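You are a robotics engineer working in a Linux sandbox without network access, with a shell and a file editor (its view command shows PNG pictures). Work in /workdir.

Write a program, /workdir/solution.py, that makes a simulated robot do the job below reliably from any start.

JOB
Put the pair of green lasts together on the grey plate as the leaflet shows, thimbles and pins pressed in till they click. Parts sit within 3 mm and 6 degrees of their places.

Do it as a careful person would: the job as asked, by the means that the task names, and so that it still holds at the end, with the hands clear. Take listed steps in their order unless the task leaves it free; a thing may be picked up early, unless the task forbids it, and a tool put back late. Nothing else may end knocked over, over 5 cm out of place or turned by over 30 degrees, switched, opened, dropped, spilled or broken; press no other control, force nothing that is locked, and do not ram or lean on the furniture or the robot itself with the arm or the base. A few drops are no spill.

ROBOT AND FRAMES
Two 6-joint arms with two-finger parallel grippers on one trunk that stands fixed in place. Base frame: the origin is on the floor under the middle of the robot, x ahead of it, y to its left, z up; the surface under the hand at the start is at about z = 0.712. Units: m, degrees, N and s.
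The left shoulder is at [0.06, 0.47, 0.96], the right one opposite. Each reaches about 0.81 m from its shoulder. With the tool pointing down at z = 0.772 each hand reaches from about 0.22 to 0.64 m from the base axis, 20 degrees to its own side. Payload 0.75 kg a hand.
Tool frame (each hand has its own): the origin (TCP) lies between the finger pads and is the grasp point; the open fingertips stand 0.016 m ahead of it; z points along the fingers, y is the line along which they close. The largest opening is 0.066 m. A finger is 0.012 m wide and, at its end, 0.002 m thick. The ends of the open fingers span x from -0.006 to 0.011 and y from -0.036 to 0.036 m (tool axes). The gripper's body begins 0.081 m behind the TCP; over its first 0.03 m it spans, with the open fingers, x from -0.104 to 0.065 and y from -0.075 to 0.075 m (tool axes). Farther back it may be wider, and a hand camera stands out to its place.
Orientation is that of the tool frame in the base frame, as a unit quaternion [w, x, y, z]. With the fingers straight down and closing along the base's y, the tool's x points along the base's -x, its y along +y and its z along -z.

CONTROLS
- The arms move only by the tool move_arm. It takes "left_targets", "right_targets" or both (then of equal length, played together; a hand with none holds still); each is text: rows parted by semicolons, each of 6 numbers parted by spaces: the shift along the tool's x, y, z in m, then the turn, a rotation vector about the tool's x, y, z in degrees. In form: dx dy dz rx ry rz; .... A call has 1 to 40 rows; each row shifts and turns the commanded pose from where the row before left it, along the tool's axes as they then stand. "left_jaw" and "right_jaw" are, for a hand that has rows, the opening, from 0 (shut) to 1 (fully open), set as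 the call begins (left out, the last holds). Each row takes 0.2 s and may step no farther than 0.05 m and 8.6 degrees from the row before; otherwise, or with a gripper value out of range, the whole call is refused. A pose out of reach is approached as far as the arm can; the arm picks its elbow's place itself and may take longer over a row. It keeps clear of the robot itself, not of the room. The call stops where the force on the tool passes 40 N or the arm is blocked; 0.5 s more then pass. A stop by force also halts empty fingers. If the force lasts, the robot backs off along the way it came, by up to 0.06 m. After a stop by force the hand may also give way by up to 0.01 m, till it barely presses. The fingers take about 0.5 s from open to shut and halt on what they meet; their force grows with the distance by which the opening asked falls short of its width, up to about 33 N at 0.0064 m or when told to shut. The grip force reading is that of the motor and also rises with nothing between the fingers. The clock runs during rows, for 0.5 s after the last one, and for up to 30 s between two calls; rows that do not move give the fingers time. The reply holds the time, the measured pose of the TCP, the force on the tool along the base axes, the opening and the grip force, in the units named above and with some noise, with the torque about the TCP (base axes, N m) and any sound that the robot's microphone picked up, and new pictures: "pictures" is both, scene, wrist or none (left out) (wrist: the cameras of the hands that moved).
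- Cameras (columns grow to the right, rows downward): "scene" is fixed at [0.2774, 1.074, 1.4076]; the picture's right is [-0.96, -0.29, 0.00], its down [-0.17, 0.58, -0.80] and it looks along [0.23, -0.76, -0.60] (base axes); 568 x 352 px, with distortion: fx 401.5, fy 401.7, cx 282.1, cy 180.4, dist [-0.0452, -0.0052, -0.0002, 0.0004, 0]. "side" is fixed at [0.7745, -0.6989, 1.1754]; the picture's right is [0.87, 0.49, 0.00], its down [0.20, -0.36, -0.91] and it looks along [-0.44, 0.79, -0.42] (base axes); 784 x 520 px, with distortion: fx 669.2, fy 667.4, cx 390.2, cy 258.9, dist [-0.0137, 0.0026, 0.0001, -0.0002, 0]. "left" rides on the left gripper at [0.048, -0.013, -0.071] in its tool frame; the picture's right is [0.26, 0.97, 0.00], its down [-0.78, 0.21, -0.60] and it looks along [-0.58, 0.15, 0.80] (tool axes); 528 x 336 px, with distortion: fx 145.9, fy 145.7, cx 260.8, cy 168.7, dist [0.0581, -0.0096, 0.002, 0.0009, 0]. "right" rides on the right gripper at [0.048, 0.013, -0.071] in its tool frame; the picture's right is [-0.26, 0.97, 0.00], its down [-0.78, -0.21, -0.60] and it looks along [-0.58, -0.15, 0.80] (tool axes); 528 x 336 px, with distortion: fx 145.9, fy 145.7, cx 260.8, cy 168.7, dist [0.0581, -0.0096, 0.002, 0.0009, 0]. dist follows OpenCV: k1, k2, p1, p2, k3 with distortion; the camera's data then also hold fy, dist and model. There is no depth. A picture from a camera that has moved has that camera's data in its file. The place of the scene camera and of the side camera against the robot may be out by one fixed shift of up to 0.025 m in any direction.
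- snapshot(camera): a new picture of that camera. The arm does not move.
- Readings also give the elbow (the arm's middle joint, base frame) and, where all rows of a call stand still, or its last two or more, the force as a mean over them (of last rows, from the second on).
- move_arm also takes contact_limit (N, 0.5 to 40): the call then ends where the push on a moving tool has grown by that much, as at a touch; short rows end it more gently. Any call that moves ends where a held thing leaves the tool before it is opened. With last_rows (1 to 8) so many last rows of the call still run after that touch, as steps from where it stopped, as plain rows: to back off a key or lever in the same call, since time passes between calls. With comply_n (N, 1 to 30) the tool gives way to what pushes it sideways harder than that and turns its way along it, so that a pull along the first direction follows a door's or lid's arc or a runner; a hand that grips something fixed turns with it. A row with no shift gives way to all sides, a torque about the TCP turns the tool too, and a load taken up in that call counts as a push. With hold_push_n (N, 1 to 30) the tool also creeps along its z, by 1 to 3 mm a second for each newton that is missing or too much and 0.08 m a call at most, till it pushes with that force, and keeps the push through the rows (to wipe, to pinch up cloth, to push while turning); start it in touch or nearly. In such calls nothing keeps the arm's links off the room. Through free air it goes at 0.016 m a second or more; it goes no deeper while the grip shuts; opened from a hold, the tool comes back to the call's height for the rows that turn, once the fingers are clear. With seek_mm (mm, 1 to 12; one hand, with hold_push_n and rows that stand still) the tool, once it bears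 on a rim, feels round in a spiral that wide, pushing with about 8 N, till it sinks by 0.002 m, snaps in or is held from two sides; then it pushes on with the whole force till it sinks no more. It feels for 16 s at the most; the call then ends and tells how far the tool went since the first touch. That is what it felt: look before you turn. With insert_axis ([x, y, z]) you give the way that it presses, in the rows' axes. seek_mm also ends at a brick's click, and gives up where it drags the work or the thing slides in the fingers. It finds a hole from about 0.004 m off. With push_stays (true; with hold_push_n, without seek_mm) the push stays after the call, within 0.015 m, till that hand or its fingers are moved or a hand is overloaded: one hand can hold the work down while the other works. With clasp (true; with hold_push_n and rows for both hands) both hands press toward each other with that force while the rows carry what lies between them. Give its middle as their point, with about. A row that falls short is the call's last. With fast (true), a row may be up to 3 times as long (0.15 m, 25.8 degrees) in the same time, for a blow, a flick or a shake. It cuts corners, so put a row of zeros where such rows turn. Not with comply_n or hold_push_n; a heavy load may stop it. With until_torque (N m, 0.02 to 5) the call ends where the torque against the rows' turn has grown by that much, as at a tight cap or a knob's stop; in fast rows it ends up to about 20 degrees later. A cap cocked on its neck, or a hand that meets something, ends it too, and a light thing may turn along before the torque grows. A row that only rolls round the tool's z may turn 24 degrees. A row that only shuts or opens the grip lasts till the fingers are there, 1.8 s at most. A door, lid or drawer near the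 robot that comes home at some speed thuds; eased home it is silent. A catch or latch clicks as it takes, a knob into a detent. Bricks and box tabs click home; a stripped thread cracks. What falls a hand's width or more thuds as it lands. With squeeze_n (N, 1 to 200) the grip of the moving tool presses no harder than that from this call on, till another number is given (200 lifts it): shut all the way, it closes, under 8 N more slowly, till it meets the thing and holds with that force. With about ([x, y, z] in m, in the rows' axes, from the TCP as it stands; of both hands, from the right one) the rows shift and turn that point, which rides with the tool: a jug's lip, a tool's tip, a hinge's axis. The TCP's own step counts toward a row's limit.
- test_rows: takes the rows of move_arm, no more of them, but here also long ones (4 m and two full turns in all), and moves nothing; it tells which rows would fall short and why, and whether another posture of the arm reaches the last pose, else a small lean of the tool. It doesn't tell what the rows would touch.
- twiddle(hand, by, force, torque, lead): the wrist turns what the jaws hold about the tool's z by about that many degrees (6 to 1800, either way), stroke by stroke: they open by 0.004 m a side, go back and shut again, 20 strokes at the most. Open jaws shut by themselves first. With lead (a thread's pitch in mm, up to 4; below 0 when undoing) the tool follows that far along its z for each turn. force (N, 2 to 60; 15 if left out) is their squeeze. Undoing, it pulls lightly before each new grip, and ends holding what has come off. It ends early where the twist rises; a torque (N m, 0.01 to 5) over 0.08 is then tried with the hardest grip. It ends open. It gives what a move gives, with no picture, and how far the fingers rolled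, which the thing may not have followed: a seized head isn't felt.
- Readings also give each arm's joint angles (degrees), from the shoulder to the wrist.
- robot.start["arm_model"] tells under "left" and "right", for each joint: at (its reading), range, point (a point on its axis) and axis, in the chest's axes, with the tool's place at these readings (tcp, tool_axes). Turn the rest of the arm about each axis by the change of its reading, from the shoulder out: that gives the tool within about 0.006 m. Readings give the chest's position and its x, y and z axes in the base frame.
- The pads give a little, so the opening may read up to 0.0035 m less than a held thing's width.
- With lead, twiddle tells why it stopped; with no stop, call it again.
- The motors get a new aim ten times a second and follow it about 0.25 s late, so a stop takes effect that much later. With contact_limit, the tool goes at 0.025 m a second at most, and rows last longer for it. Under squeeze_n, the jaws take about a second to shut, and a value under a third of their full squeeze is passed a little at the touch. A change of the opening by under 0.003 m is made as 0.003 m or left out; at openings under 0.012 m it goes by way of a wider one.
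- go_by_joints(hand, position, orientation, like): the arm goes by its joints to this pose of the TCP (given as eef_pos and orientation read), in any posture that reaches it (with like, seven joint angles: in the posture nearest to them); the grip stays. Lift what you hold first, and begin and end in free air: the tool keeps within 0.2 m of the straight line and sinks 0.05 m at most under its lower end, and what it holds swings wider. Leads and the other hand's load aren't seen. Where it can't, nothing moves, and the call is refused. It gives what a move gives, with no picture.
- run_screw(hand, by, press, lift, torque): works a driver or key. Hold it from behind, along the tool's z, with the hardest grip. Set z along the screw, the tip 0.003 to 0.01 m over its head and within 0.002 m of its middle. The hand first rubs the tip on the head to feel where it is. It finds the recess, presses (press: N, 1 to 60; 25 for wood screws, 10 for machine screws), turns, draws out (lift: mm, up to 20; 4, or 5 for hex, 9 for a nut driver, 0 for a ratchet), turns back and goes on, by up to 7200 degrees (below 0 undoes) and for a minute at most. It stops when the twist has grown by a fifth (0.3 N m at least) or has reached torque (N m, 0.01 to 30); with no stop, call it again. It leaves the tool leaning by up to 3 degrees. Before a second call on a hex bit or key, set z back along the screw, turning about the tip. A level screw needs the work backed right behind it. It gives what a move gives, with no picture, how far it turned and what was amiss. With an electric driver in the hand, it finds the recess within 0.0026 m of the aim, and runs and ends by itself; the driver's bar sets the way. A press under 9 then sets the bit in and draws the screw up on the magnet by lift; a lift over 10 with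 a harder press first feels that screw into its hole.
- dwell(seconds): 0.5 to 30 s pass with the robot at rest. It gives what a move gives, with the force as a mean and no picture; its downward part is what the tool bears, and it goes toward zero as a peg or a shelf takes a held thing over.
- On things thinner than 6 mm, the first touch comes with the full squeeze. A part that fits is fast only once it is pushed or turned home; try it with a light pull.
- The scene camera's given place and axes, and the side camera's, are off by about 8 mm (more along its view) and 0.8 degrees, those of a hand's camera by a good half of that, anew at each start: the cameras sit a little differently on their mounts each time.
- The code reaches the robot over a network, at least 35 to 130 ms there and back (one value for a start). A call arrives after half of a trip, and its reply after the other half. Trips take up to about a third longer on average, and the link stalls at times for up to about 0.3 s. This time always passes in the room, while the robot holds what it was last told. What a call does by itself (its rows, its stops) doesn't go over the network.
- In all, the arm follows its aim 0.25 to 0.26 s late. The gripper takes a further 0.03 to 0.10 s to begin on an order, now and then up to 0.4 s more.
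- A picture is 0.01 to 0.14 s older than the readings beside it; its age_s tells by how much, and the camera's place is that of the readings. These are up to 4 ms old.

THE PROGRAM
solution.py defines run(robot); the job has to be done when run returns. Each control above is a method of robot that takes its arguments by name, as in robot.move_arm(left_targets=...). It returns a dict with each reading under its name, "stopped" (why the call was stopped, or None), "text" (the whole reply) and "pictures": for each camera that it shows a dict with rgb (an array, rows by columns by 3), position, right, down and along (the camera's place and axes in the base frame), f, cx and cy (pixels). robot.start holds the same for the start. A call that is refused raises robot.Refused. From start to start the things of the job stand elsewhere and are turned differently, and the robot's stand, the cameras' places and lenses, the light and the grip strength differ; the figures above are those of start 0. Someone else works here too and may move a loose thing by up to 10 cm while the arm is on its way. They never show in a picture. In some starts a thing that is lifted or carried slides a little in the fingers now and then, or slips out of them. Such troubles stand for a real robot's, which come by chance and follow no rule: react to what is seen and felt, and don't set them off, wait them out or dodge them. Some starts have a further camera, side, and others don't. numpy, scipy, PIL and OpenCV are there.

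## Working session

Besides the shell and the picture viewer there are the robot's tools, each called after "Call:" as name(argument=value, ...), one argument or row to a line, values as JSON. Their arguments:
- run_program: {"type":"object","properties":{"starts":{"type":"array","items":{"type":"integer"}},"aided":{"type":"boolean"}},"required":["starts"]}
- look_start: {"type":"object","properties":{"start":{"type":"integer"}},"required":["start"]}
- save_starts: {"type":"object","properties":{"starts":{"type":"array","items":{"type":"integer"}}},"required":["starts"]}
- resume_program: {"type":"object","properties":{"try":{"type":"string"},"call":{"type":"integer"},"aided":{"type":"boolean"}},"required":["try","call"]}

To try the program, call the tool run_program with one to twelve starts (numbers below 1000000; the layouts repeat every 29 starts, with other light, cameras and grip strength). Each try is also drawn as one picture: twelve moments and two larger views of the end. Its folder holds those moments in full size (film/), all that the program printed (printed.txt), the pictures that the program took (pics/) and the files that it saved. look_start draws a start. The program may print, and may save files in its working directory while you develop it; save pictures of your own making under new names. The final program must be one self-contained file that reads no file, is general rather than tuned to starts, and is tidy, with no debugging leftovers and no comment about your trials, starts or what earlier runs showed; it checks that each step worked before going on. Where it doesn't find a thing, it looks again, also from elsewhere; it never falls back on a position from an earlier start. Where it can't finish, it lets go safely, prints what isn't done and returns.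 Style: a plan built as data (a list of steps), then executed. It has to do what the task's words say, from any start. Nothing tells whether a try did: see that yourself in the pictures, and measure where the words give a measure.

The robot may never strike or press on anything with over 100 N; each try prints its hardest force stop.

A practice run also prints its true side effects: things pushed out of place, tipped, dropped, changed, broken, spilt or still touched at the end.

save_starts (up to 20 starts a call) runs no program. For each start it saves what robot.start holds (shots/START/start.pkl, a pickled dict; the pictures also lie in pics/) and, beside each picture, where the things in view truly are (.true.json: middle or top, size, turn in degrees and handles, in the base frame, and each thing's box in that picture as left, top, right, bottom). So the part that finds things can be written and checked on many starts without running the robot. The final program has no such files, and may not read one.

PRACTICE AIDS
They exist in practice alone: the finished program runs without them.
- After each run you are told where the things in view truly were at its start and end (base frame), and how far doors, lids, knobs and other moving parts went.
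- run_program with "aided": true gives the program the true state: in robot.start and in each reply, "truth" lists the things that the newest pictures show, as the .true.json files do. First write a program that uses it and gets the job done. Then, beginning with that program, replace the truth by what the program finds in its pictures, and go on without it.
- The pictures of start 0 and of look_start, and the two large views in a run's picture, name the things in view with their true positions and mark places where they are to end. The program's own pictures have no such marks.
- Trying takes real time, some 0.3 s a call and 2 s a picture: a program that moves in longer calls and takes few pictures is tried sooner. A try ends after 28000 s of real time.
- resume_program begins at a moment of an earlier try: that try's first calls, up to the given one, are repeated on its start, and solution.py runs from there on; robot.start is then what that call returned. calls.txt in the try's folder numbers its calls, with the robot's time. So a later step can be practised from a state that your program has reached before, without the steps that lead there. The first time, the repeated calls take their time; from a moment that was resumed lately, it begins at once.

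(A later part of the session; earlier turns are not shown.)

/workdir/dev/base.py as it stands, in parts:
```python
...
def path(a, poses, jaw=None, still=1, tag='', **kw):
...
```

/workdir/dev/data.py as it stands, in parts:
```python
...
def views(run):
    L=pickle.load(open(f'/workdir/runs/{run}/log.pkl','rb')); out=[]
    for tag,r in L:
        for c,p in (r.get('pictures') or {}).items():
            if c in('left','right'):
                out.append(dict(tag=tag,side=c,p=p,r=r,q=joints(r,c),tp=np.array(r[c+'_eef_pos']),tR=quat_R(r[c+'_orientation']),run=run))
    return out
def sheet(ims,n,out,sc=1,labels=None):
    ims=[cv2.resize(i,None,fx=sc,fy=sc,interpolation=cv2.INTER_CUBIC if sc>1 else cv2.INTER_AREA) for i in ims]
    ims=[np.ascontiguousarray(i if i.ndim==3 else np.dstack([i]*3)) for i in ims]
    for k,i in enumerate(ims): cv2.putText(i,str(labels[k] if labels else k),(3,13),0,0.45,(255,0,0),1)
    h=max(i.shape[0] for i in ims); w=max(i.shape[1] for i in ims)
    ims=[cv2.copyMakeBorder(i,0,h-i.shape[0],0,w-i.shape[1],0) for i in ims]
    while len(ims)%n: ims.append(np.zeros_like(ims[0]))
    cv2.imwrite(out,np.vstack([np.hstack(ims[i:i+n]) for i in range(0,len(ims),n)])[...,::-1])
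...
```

```bash
cd /workdir; cat dev/fit0.py; cat dev/tmp/plate.py 2>/dev/null || cat tmp/plate.py
```

```text
from data import *
from scipy.ndimage import map_coordinates

class Solid:
    def __init__(s, rings, cue, crease=None):
        rings = np.asarray(rings, float); m, n, _ = rings.shape
        s.v = rings.reshape(-1, 3); s.cue = cue; s.crease = crease
        i, j = np.meshgrid(np.arange(m - 1), np.arange(n), indexing='ij')
        a, b, c, d = i * n + j, i * n + (j + 1) % n, (i + 1) * n + (j + 1) % n, (i + 1) * n + j
        q = np.stack([a, b, c, d], -1).reshape(-1, 4); s.q = q
        nn = np.cross(s.v[q[:, 2]] - s.v[q[:, 0]], s.v[q[:, 3]] - s.v[q[:, 1]])
        s.mid = s.v[q].mean(1)
        nn *= np.sign(np.sum(nn * s.mid))
        s.n = nn / (np.linalg.norm(nn, axis=1, keepdims=True) + 1e-15)
        f = np.arange(len(q)).reshape(m - 1, n)
        s.e = np.r_[np.c_[a.ravel(), d.ravel()], np.c_[a[1:].ravel(), b[1:].ravel()]]
        s.ef = np.r_[np.c_[f.ravel(), np.roll(f, 1, 1).ravel()], np.c_[f[1:].ravel(), f[:-1].ravel()]]
        s.sharp = np.sum(s.n[s.ef[:, 0]] * s.n[s.ef[:, 1]], 1) < 0.6
        s.tri = np.r_[q[:, :3], q[:, [0, 2, 3]]]
    def edges(s, c):
        front = np.sum(s.n * (c - s.mid), 1) > 0
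        f0, f1 = front[s.ef[:, 0]], front[s.ef[:, 1]]
        sil = f0 != f1
        k = np.flatnonzero(sil | (s.sharp & f0 & f1 & (s.crease is not None)))
        inner = s.mid[np.where(f0[k], s.ef[k, 0], s.ef[k, 1])]
        return s.e[k], inner, np.where(sil[k], CUES.index(s.cue), CUES.index(s.crease or s.cue))
class Mark:
    tri = None
    def __init__(s, pts, cue, normal=(0, 0, 1), closed=True):
        s.v = np.asarray(pts, float); s.cue = cue; s.normal = np.array(normal, float)
        n = len(s.v); s.e = np.c_[np.arange(n), (np.arange(n) + 1) % n][:n if closed else n - 1]
    def edges(s, c):
        m = s.v.mean(0); k = len(s.e) if (c - m) @ s.normal > 0.15 * np.linalg.norm(c - m) else 0
        return s.e[:k], np.tile(m, (k, 1)), np.full(k, CUES.index(s.cue))
CUES = ['any', 'dark', 'green', 'brass', 'red', 'line', 'none']
def circle(r, c=(0, 0, 0), n=20):
    a = np.arange(n) * 2 * np.pi / n; return np.c_[r * np.cos(a), r * np.sin(a), 0 * a] + c
def lathe(prof, cue, c=(0, 0, 0), n=20, crease=None):
    prof = [(0, prof[0][1])] + list(prof) + [(0, prof[-1][1])]
    return Solid([circle(r * 1.004, np.add(c, (0, 0, z)), n) for r, z in prof], cue, crease)
def prism(o, z0, z1, cue, crease=None):
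    o = np.asarray(o, float); m = np.tile(o.mean(0), (len(o), 1))
    return Solid([np.c_[a, np.full(len(o), z)] for a, z in ((m, z0), (o, z0), (o, z1), (m, z1))], cue, crease)
def rect(x0, x1, y0, y1): return np.array([[x0, y0], [x1, y0], [x1, y1], [x0, y1]])
def hidden(P, tris, eps=0.0012):
    if not len(tris) or not len(P): return np.zeros(len(P), bool)
    tris = tris[(tris[..., 2] > 0.004).all(1)]
    u = P[:, :2] / P[:, 2:]; t = tris[..., :2] / tris[..., 2:]
    lo, hi = t.min(1), t.max(1)
    i, j = np.nonzero((u[:, None, 0] >= lo[:, 0]) & (u[:, None, 0] <= hi[:, 0]) & (u[:, None, 1] >= lo[:, 1]) & (u[:, None, 1] <= hi[:, 1]))
    d = t[j] - u[i, None]
    w = d[:, [1, 2, 0], 0] * d[:, [2, 0, 1], 1] - d[:, [1, 2, 0], 1] * d[:, [2, 0, 1], 0]
    w /= w.sum(1, keepdims=True) + 1e-18
    z = 1 / (np.sum(w / tris[j, :, 2], 1) + 1e-18)
    out = np.zeros(len(P), bool); out[i[(w >= 0).all(1) & (z < P[i, 2] - eps)]] = True
    return out
def contour(p, model, R, t, gap=2.5, others=(), mask=None):
    """R,t: object -> camera"""
    c = -R.T @ t; A = []; B = []; I = []; C = []; off = 0; V = []
    for s in model:
        e, inner, cue = s.edges(c); A.append(e[:, 0] + off); B.append(e[:, 1] + off); I.append(inner); C.append(cue); off += len(s.v); V.append(s.v)
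    A, B, I, C, V = map(np.concatenate, (A, B, I, C, V))
    Vc = V @ R.T + t
    ok = (Vc[A, 2] > 0.01) | (Vc[B, 2] > 0.01); A, B, I, C = A[ok], B[ok], I[ok], C[ok]
    ln = np.minimum(np.linalg.norm(proj(p, Vc[A]) - proj(p, Vc[B]), axis=1), 600) / gap
    cum = np.r_[0, np.cumsum(ln)]; s = np.arange(0.5, cum[-1]); k = np.searchsorted(cum, s) - 1
    f = ((s - cum[k]) / ln[k])[:, None]
    A, B, I, C = A[k], B[k], I[k], C[k]
    P = Vc[A] * (1 - f) + Vc[B] * f; uv = proj(p, P)
    d = Vc[B] - Vc[A]; d /= np.linalg.norm(d, axis=1, keepdims=True)
    tg = proj(p, P + 1e-4 * d) - uv; n = np.c_[tg[:, 1], -tg[:, 0]]; n /= np.linalg.norm(n, axis=1, keepdims=True) + 1e-12
    Ic = I @ R.T + t - P; Ic -= d * np.sum(Ic * d, 1, keepdims=True); Ic /= np.linalg.norm(Ic, axis=1, keepdims=True) + 1e-12
    n *= -np.sign(np.sum((proj(p, P + 1e-4 * Ic) - uv) * n, 1, keepdims=True))
    h, w = p['rgb'].shape[:2]
    ok = (P[:, 2] > 0.015) & (uv[:, 0] > 3) & (uv[:, 0] < w - 4) & (uv[:, 1] > 3) & (uv[:, 1] < h - 4) & (C != CUES.index('none'))
    if mask is not None: ok[ok] = ~mask[uv[ok, 1].round().astype(int), uv[ok, 0].round().astype(int)]
    tris = [(s.v @ R.T + t)[s.tri] for s in model if s.tri is not None] + list(others)
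    if tris:
        g = np.cross(P, d); g /= np.linalg.norm(g, axis=1, keepdims=True) + 1e-12; g *= -np.sign(np.sum(g * Ic, 1, keepdims=True))
        ok[ok] = ~hidden((P + g * 0.0004)[ok], np.concatenate(tris))
    return dict(A=A[ok], B=B[ok], f=f[ok], P=P[ok], uv=uv[ok], n=n[ok], cue=C[ok], X=((P - t) @ R)[ok])
def profiles(p, k, D):
    d = np.arange(-D - 1.5, D + 1.51, 0.5)
    tg = np.c_[-k['n'][:, 1], k['n'][:, 0]]
    img = p.setdefault('f32', p['rgb'].astype(np.float32))
    S = 0
    for o in (-0.9, 0, 0.9):
        xy = ((k['uv'] + o * tg)[:, None] + d[None, :, None] * k['n'][:, None]).astype(np.float32)
        S = S + cv2.remap(img, xy[..., 0], xy[..., 1], cv2.INTER_CUBIC, borderMode=cv2.BORDER_REPLICATE) / 3
    g = (S[:, :-6] + 2 * S[:, 1:-5] + S[:, 2:-4] - S[:, 4:-2] - 2 * S[:, 5:-1] - S[:, 6:]) / 4
    lum = S[:, 3:-3].mean(2) + 25
    cue = k['cue'][:, None]
    line = (S[:, :-6] + S[:, 6:] - 2 * S[:, 3:-3]).mean(2) / 2
    e = np.select([cue == 0, cue == 1, cue == 2, cue == 3, cue == 4, cue == 5],
                  [np.abs(g.mean(2)), -g.mean(2), g @ [-.7, 1, -.3], g @ [.8, .1, -.9], g @ [1, -.7, -.3], line * 2]) / lum
    return d[3:-3], e
def peaks(d, e, floor=0.03):
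    m = (e[:, 1:-1] >= e[:, :-2]) & (e[:, 1:-1] > e[:, 2:]) & (e[:, 1:-1] > floor)
    den = e[:, :-2] - 2 * e[:, 1:-1] + e[:, 2:]
    pos = d[1:-1] + 0.25 * (e[:, :-2] - e[:, 2:]) / np.where(m, den, -1) * m
    x = np.maximum(e[:, 1:-1], 0)
    return pos, m * x * x / (x * x + 0.12 ** 2) * (x / (x.max(1, keepdims=True) + 1e-9))
def jac(p, k):
    J = np.stack([np.sum((proj(p, k['P'] + 1e-5 * e) - k['uv']) * k['n'], 1) / 1e-5 for e in np.eye(3)], 1)
    return J
def assoc(pos, st, pred, sig):
    w = st * np.exp(-0.5 * ((pos - pred[:, None]) / sig) ** 2)
    tot = w.sum(1)
    return (w * pos).sum(1) / (tot + 1e-9), tot / (tot + 0.15)
def fit_pose(p, model, R, t, sigs=(6, 4, 2.5, 1.5, 1, .8), mask=None, prior=(0.01, 0.05), others=()):
    x = np.zeros(6); Pi = np.diag([prior[0] ** -2] * 3 + [prior[1] ** -2] * 3)
    for sig in sigs:
        k = contour(p, model, R, t, mask=mask, others=others)
        if len(k['P']) < 10: return R, t, 0, k
        pos, st = peaks(*profiles(p, k, np.ceil(2.5 * sig + 1)))
        J = jac(p, k); J = np.c_[J, np.cross(k['P'], J)]
        dx = np.zeros(6)
        for it in range(5):
            mu, w = assoc(pos, st, J @ dx, sig); ww = w / sig ** 2 * 0.3
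            dx = np.linalg.solve(J.T @ (J * ww[:, None]) + Pi, J.T @ (ww * mu) - Pi @ x)
        x += dx; dR = Rot.from_rotvec(dx[3:]).as_matrix(); R, t = dR @ R, dR @ t + dx[:3]
    k['mu'] = mu - J @ dx; k['w'] = w
    return R, t, w.mean(), k
def draw(p, ks, sc=3, box=None):
    im = cv2.resize(p['rgb'], None, fx=sc, fy=sc, interpolation=cv2.INTER_CUBIC)
    for k in ks:
        for u, w in zip(k['uv'], k.get('w', np.ones(len(k['uv'])))):
            cv2.circle(im, tuple(((u + .5) * sc - .5).round().astype(int).tolist()), 1 if sc > 2 else 0, (255, 0, 255) if w > .5 else (0, 120, 255), -1)
    return im if box is None else im[box[1] * sc:box[3] * sc, box[0] * sc:box[2] * sc]
def fmask(V):
    m = np.median([v['p']['rgb'].max(2) for v in V], 0); q = np.percentile([v['p']['rgb'].max(2) for v in V], 85, axis=0)
    m = (q < 120).astype(np.uint8); m = cv2.morphologyEx(m, cv2.MORPH_OPEN, np.ones((3, 3)))
    return cv2.dilate(m, np.ones((7, 7))) > 0
def bundle(V, build, th, sth, poses, masks, sigs=(1.5, 1, 1, .8), prior=(0.01, 0.05), reg=None):
    th = np.array(th, float); th0 = th.copy(); sth = np.array(sth, float); n = len(th)
    for sig in sigs:
        model = build(th); V0 = np.concatenate([s.v for s in model])
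        dV = np.stack([(np.concatenate([s.v for s in build(th + 1e-5 * e)]) - V0) / 1e-5 for e in np.eye(n)], -1)
        H = np.diag(sth ** -2.); b = -H @ (th - th0); back = []
        if reg is not None: H = H + reg.T @ reg; b = b - reg.T @ reg @ th
        for v, (R, t), m in zip(V, poses, masks):
            p = v['p']; k = contour(p, model, R, t, mask=m)
            if len(k['P']) < 10: back.append(None); continue
            pos, st = peaks(*profiles(p, k, np.ceil(2.5 * sig + 1))); mu, w = assoc(pos, st, np.zeros(len(pos)), sig)
            J3 = jac(p, k); Jp = np.c_[J3, np.cross(k['P'], J3)]
            Jt = np.einsum('ij,ijk->ik', J3 @ R, dV[k['A']] * (1 - k['f'][..., None]) + dV[k['B']] * k['f'][..., None])
            ww = w / sig ** 2
            A = np.linalg.inv(Jp.T @ (Jp * ww[:, None]) + np.diag([prior[0] ** -2] * 3 + [prior[1] ** -2] * 3)); Bm = Jp.T @ (Jt * ww[:, None]); bp = Jp.T @ (ww * mu)
            H = H + Jt.T @ (Jt * ww[:, None]) - Bm.T @ A @ Bm; b = b + Jt.T @ (ww * mu) - Bm.T @ A @ bp; back.append((A, Bm, bp))
            v['rms'] = np.sqrt(np.sum(w * mu ** 2) / w.sum()); v['w'] = w.mean()
        d = np.linalg.solve(H, b); th += d
        for i, bk in enumerate(back):
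            if bk is None: continue
            dx = bk[0] @ (bk[2] - bk[1] @ d); dR = Rot.from_rotvec(dx[3:]).as_matrix(); poses[i] = (dR @ poses[i][0], dR @ poses[i][1] + dx[:3])
    return th, np.sqrt(np.diag(np.linalg.inv(H)))
import sys; sys.path.insert(0,'dev')
from fit0 import *
def plate(th):
    h,hx,hy1,hy2,t1x,t1y,t2x,t2y,r,rt,zc,px0,px1,py0,py1,hx2=th
    m=[prism(rect(-.088,.088,-.09,.09),0,h,'any')]
    for s in(-1,1):
        for x,y in((hx,hy1),(hx2,hy2),(t1x,t1y),(t2x,t2y)): m.append(lathe([(r,h),(r,zc),(rt,.03)],'brass',(x,s*y,0)))
        m.append(Mark(np.c_[rect(px0,px1,s*py0,s*py1),np.full(4,h-.0005)],'line'))
    return m
th=np.array([12,-66,24,62,73,20,69,60,4,2.2,26,-64,-30,22,64,-66])*1e-3
if __name__=='__main__':
  out={}
  allV=[];poses=[];masks=[]
  for run,c in(('006_start11',[.354,.02,.712]),):
    V=views(run); M={s:fmask([v for v in V if v['side']==s]) for s in('left','right')}
    for i,v in enumerate(V):
        if v['tag'] not in('plate','pocket','start'): continue
        p=v['p']; best=None
        for trial in range(8):
            R=cam_R(p).T; t=R@(np.array(c)-p['position'])
            if trial: dR=rv(np.random.randn(3)*2); R=dR@R; t=dR@t+np.random.randn(3)*.004
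            r=fit_pose(p,plate(th),R,t,(10,8,6,4,2.5,1.5,1),M[v['side']],prior=(.02,.1))
            if best is None or r[2]>best[2]: best=r
        v['i']=i; allV.append(v); poses.append(best[:2]); masks.append(M[v['side']]); print(i,round(best[2],2),end='; ')
  th,s=bundle(allV,plate,th,[.003]*len(th),poses,masks,(2,1.5,1.5,1,1,1,.8,.8,.8,.8))
  print('\n',th*1e3,'\n',s*1e3,[round(v['rms'],2) for v in allV])
  pickle.dump((th,[(v['i'],p) for v,p in zip(allV,poses)]),open('tmp/plate.pkl','wb'))
  sheet([draw(v['p'],[fit_pose(v['p'],plate(th),*ps,(.8,),m)[3]],2,(90,0,440,210)) for v,ps,m in zip(allV,poses,masks)],5,'tmp/a.png',.55,[v['i'] for v in allV])
```

View /workdir/start0/pics/000_scene.png

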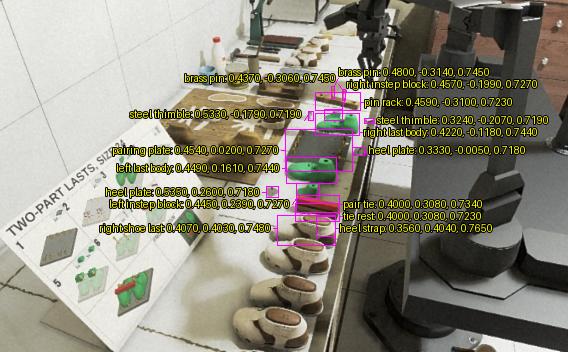

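View /workdir/start0/pics/000_side.png

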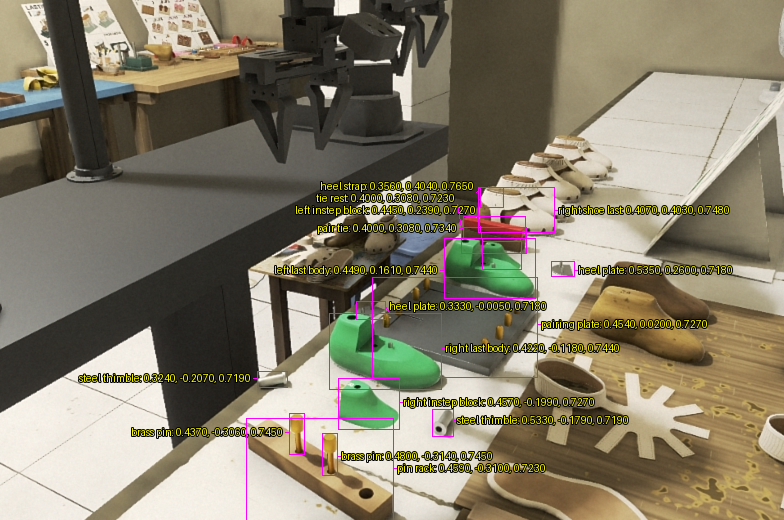

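```bash
cd /workdir; ls tmp; cat > tmp/ls.py <<'E'
import sys; sys.path.insert(0,'dev')
from data import *
for run in ('005_start0','006_start11'):
    V=views(run)
    print(run,[(i,v['tag']) for i,v in enumerate(V)])
V=views('006_start11')
for tag in ('lbody','rbody'):
    W=[(i,v) for i,v in enumerate(V) if v['tag']==tag]
    sheet([v['p']['rgb'][0:200,100:430] for i,v in W],4,f'tmp/{tag}.png',1.4,[i for i,v in W])
print(V[30]['r']['truth'][:3])
E
python3 tmp/ls.py; cat shots/11/pics/000_scene.true.json | head -c 3000
```

```text
a.png
b.png
kin.py
lay.py
plate.pkl
plate.py
plate2.pkl
plate2.py
scene0.png
scene1.png
side0.png
side1.png
t.py
005_start0 [(0, 'start'), (1, 'start'), (2, 'leaf'), (3, 'leaf'), (4, 'leaf'), (5, 'leaf'), (6, 'leaf'), (7, 'plate'), (8, 'plate'), (9, 'plate'), (10, 'plate'), (11, 'plate'), (12, 'pocket'), (13, 'pocket'), (14, 'pocket'), (15, 'lblock'), (16, 'lblock'), (17, 'lblock'), (18, 'lblock'), (19, 'lblock'), (20, 'lblock'), (21, 'lblock'), (22, 'lblock'), (23, 'heel'), (24, 'heel'), (25, 'heel'), (26, 'heel'), (27, 'plate'), (28, 'plate'), (29, 'plate'), (30, 'rbody'), (31, 'rbody'), (32, 'rbody'), (33, 'rbody'), (34, 'rbody'), (35, 'rbody'), (36, 'thimble'), (37, 'thimble'), (38, 'thimble'), (39, 'thimble'), (40, 'pins'), (41, 'pins'), (42, 'pins'), (43, 'pins')]
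006_start11 [(0, 'start'), (1, 'start'), (2, 'plate'), (3, 'plate'), (4, 'plate'), (5, 'plate'), (6, 'plate'), (7, 'plate'), (8, 'plate'), (9, 'plate'), (10, 'plate'), (11, 'plate'), (12, 'plate'), (13, 'plate'), (14, 'lbody'), (15, 'lbody'), (16, 'lbody'), (17, 'lbody'), (18, 'lbody'), (19, 'lbody'), (20, 'lbody'), (21, 'lbody'), (22, 'lbody'), (23, 'lblock'), (24, 'lblock'), (25, 'lblock'), (26, 'lblock'), (27, 'lblock'), (28, 'lblock'), (29, 'lblock'), (30, 'lblock'), (31, 'lblock'), (32, 'tie'), (33, 'tie'), (34, 'tie'), (35, 'tie'), (36, 'plate'), (37, 'plate'), (38, 'plate'), (39, 'plate'), (40, 'plate'), (41, 'plate'), (42, 'plate'), (43, 'plate'), (44, 'plate'), (45, 'plate'), (46, 'plate'), (47, 'rbody'), (48, 'rbody'), (49, 'rbody'), (50, 'rbody'), (51, 'rbody'), (52, 'rbody'), (53, 'rbody'), (54, 'rbody'), (55, 'rbody'), (56, 'rbody'), (57, 'rblock'), (58, 'rblock'), (59, 'rblock'), (60, 'rblock'), (61, 'rblock'), (62, 'rblock'), (63, 'rblock'), (64, 'rblock'), (65, 'rblock'), (66, 'rblock'), (67, 'pins'), (68, 'pins'), (69, 'pins'), (70, 'pins')]
[{'name': 'heel plate', 'centre': [0.452, 0.287, 0.718], 'size': [0.032, 0.04, 0.013], 'yaw': -169.0, 'tilt': 0, 'foot_top_z': [0.712, 0.725]}, {'name': 'left last body', 'centre': [0.365, 0.175, 0.744], 'size': [0.145, 0.06, 0.063], 'yaw': 2.0, 'tilt': 0, 'foot_top_z': [0.712, 0.775]}, {'name': 'left instep block', 'centre': [0.384, 0.25, 0.727], 'size': [0.062, 0.047, 0.031], 'yaw': 2.0, 'tilt': 0, 'foot_top_z': [0.712, 0.743]}]
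{"time_s": 0.0, "things": [{"name": "heel plate", "centre": [0.452, 0.287, 0.718], "size": [0.032, 0.04, 0.013], "yaw": -169.0, "tilt": 0, "foot_top_z": [0.712, 0.725], "box": [362, 152, 373, 163]}, {"name": "left last body", "centre": [0.365, 0.175, 0.744], "size": [0.145, 0.06, 0.063], "yaw": 2.0, "tilt": 0, "foot_top_z": [0.712, 0.775], "box": [308, 151, 350, 185]}, {"name": "left instep block", "centre": [0.384, 0.25, 0.727], "size": [0.062, 0.047, 0.031], "yaw": 2.0, "tilt": 0, "foot_top_z": [0.712, 0.743], "box": [333, 146, 352, 164]}, {"name": "heel plate", "centre": [0.438, -0.22, 0.718], "size": [0.032, 0.04, 0.013], "yaw": -11.0, "tilt": 0, "foot_top_z": [0.712, 0.725], "box": [279, 282, 294, 298]}, {"name": "right last body", "centre": [0.3, -0.161, 0.743], "size": [0.145, 0.06, 0.063], "yaw": 16.0, "tilt": 0, "foot_top_z": [0.712, 0.775], "box": [227, 229, 280, 257]}, {"name": "right instep block", "centre": [0.329, -0.351, 0.727], "size": [0.062, 0.047, 0.031], "yaw": 138.0, "tilt": 0, "foot_top_z": [0.712, 0.743], "box": [213, 299, 234, 325]}, {"name": "pair tie", "centre": [0.278, 0.302, 0.734], "size": [0.108, 0.016, 0.036], "yaw": -1.0, "tilt": 0, "foot_top_z": [0.716, 0.752], "box": [308, 120, 339, 138]}, {"name": "steel thimble", "centre": [0.425, -0.125, 0.719], "size": [0.016, 0.016, 0.032], "yaw": -114.0, "tilt": 86, "foot_top_z": [0.707, 0.73], "box": [293, 251, 305, 262]}, {"name": "brass pin", "centre": [0.332, -0.275, 0.745], "size": [0.013, 0.013, 0.059], "yaw": -90.0, "tilt": 0, "foot_top_z": [0.716, 0.775], "box": [234, 275, 240, 284]}, {"name": "steel thimble", "centre": [0.244, -0.26, 0.719], "size": [0.016, 0.016, 0.032], "yaw": 155.0, "tilt": 86, "foot_top_z": [0.707, 0.73], "box": [210, 259, 222, 270]}, {"name": "brass pin", "centre": [0.376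, -0.275, 0.745], "size": [0.013, 0.013, 0.059], "yaw": -90.0, "tilt": 0, "foot_top_z": [0.716, 0.775], "box": [249, 285, 255, 293]}, {"name": "pin rack", "centre": [0.354, -0.275, 0.723], "size": [0.03, 0.17, 0.022], "yaw": -90.0, "tilt": 0, "foot_top_z": [0.712, 0.734], "box": [216, 267, 277, 312]}, {"name": "pairing plate", "centre": [0.354, 0.02, 0.727], "size": [0.18, 0.176, 0.03], "yaw": -90.0, "tilt": 0, "foot_top_z": [0.712, 0.742], "box": [262, 178, 342, 244]}, {"name": "right shoe last", "centre": [0.585, 0.181, 0.749], "size": [0.145, 0.06, 0.063], "yaw": 3.0, "tilt": 0, "foot_top_z": [0.718, 0.781], "box": [372, 180, 420, 211]}, {"name": "left shoe last", "centre": [0.59, 0.089, 0.749], "size": [0.145, 0.06, 0.063], "yaw": -3.0, "tilt": 0, "foot_top_z": [0.718, 0.781], "box": [362, 202, 409, 240]}, {"name": "tie rest", "centre": [0.278, 0.302, 0.723], "size": [0.11, 0.026, 0.022], "yaw": -1.0, "tilt": 0, "foot_top_z": [0.712, 0.734], "box": [307, 126, 339, 144]}]}
```

View /workdir/tmp/lbody.png

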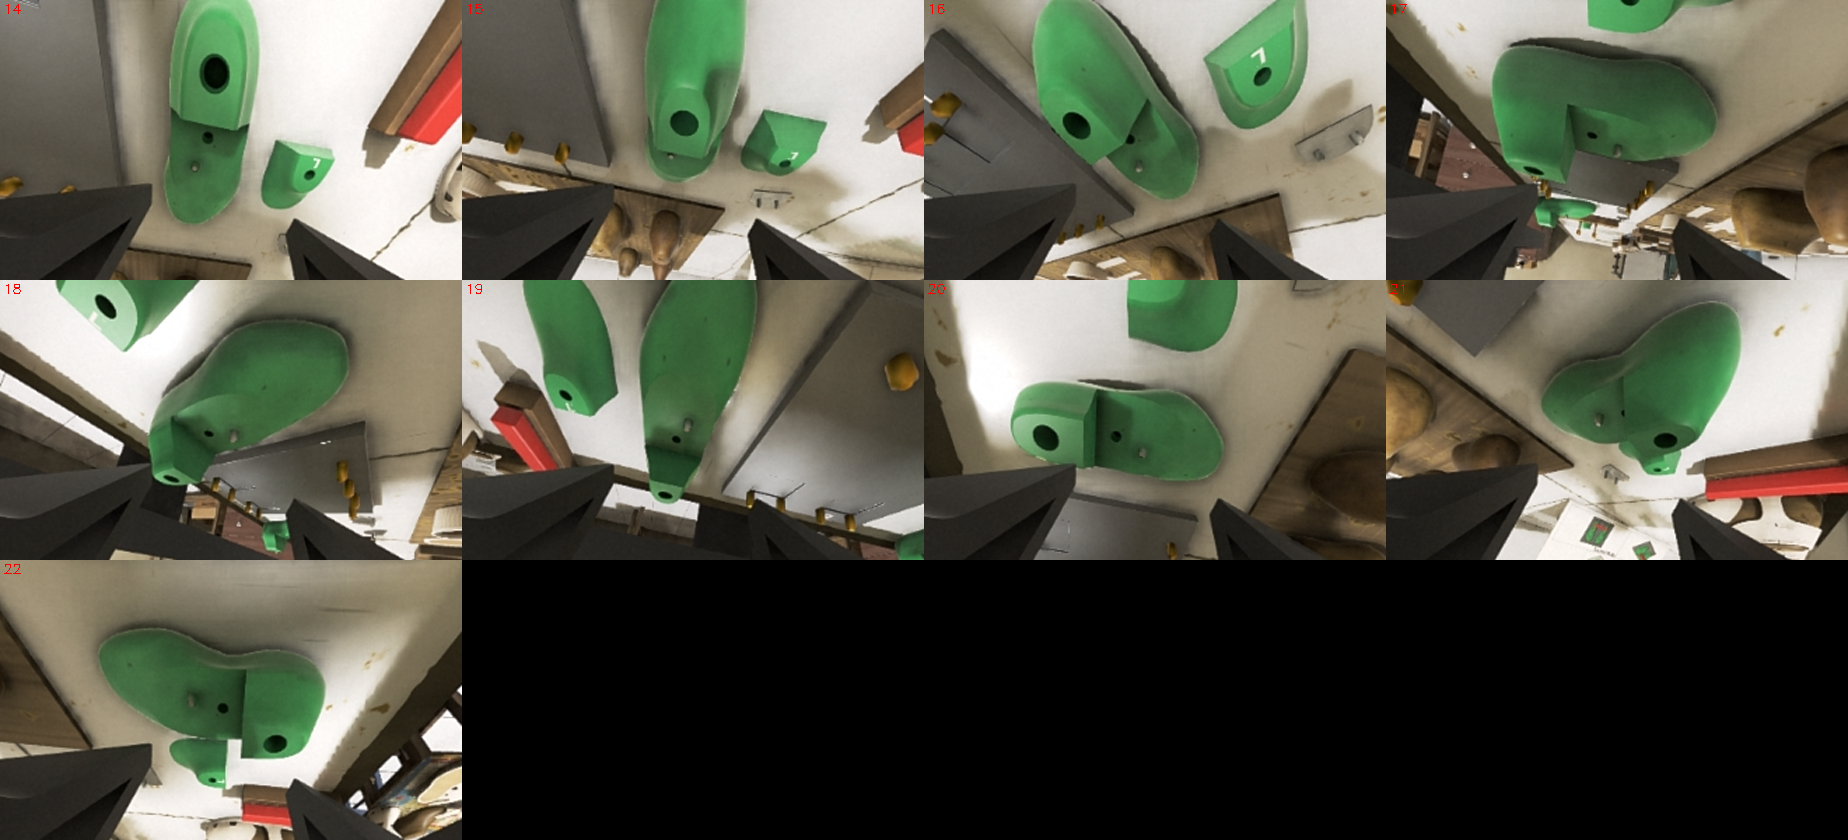

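```bash
cd /workdir; cat > tmp/ls.py <<'E'
import sys; sys.path.insert(0,'dev')
from data import *
V=views('006_start11')
W=[(i,v) for i,v in enumerate(V) if v['tag'] in ('lblock','tie','pins')]
sheet([v['p']['rgb'][0:190,120:410] for i,v in W],5,f'tmp/a.png',1.3,[i for i,v in W])
V=views('005_start0')
W=[(i,v) for i,v in enumerate(V) if v['tag'] in ('heel','thimble','pins')]
sheet([v['p']['rgb'][20:170,170:360] for i,v in W],4,f'tmp/b.png',2.4,[i for i,v in W])
W=[(i,v) for i,v in enumerate(V) if v['tag'] in ('leaf',)]
sheet([v['p']['rgb'] for i,v in W],3,f'tmp/c.png',1.2,[i for i,v in W])
E
python3 tmp/ls.py; cat tmp/kin.py tmp/plate2.py
```

```text
import sys; sys.path.insert(0,'dev')
from fit0 import *
from scipy.optimize import least_squares
np.set_printoptions(precision=2)
th,VV,PP=pickle.load(open('tmp/plate2.pkl','rb'))
def torque(side,q):
        def U(q):
            s=-1 if side=='left' else 1
            R = Rz(s * q[0]) @ Ry(q[1]); p = R @ [0.0595, 0, 0.3]; u=0.8*(R@[.02,0,.2])[2]
            R = R @ Ry(q[2]); u+=0.75*(p+R@[0,0,.15])[2]; p = p + R @ [0, 0, 0.3]
            R = R @ Rz(s * q[3]) @ Ry(q[4]) @ Rz(s * q[5]); return 9.81*(u+0.8*(p+R@[-.005,0,.09])[2])
        return np.array([-(U(q+1e-3*e)-U(q))/np.radians(1e-3) for e in np.eye(6)])
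for st in('start11','start0'):
  for side in('left','right'):
    D=[]
    for v,(R,t) in zip(VV,PP):
        if v['side']!=side or not v['run'].endswith(st): continue
        Rc=R.T; pc=v['c']-R.T@t; p=v['p']
        q=ik(side,v['tp'],v['tR'],0); q=v['q'] if q is None else q
        D.append((q,pc,Rc,v['tR'].T@(p['position']-v['tp']),v['tR'].T@cam_R(p),v))
    T=[torque(side,d[0]) for d in D]
    for mode in(0,1):
        def res(x):
            out=[]
            for (q,pc,Rc,mp,mR,v),tq in zip(D,T):
                dq=x[:6]+(mode>=1)*x[12:18]*tq
                p,R=fk(side,q+dq); out.append(np.r_[(p+R@(mp+x[6:9]*1e-3)-pc)*1e3,logR(R@rv(x[9:12])@mR@Rc.T)*3])
            return np.r_[np.ravel(out),x[:6]*.1,x[6:9]*.1,x[9:12]*.5,x[12:]*.2]
        r=least_squares(res,np.zeros(18),loss='soft_l1'); e=r.fun[:6*len(D)].reshape(-1,6)/[1,1,1,3,3,3]
        print(st,side,mode,'off',r.x[:6],'cam',r.x[6:12],'comp',r.x[12:18],'\n   rms',np.sqrt((e**2).mean(0)))
        if mode==0:
          for ee,d in zip(e,D): print('     ',d[5]['run'][:3],d[5]['tag'],d[5]['i'],ee,d[0].round())
import sys; sys.path.insert(0,'dev'); sys.path.insert(0,'tmp')
from fit0 import *
from plate import plate
th,P=pickle.load(open('tmp/plate.pkl','rb'))
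VV=[];PP=[];MM=[];CC=[]
for run,c in(('006_start11',[.354,.02,.712]),('005_start0',[.454,.02,.712]),('004_start0',[.454,.02,.712])):
  V=views(run); M={s:fmask([v for v in V if v['side']==s]) for s in('left','right')}
  for i,v in enumerate(V):
    if v['tag'] not in('plate','pocket','start'): continue
    p=v['p']; best=None; m=plate(th); pegs=[s for s in m if s.cue=='brass']
    for trial in range(14):
        R=cam_R(p).T; t=R@(np.array(c)-p['position'])
        dR=rv(np.random.randn(3)*2); R=dR@R; t=dR@t+np.random.randn(3)*.004
        r=fit_pose(p,pegs,R,t,(12,9,6,4,3,2),M[v['side']],prior=(.02,.1))
        r=fit_pose(p,m,*r[:2],(2,1.5,1,.8,.8),M[v['side']],prior=(.02,.1))
        sc=r[2]+r[3]['w'][r[3]['cue']==3].mean() if r[2] else 0
        if best is None or sc>best[0]: best=sc,r
    print(i,round(best[0],2),end='; '); v['i']=i; v['c']=np.array(c)
    if best[0]>1.25: VV.append(v);PP.append(best[1][:2]);MM.append(M[v['side']])
th,s=bundle(VV,plate,th,[.003]*len(th),PP,MM,(1,1,.8,.8,.7,.7,.7))
print('\n',th*1e3,[round(float(v['rms']),2) for v in VV])
pickle.dump((th,VV,PP),open('tmp/plate2.pkl','wb'))
```

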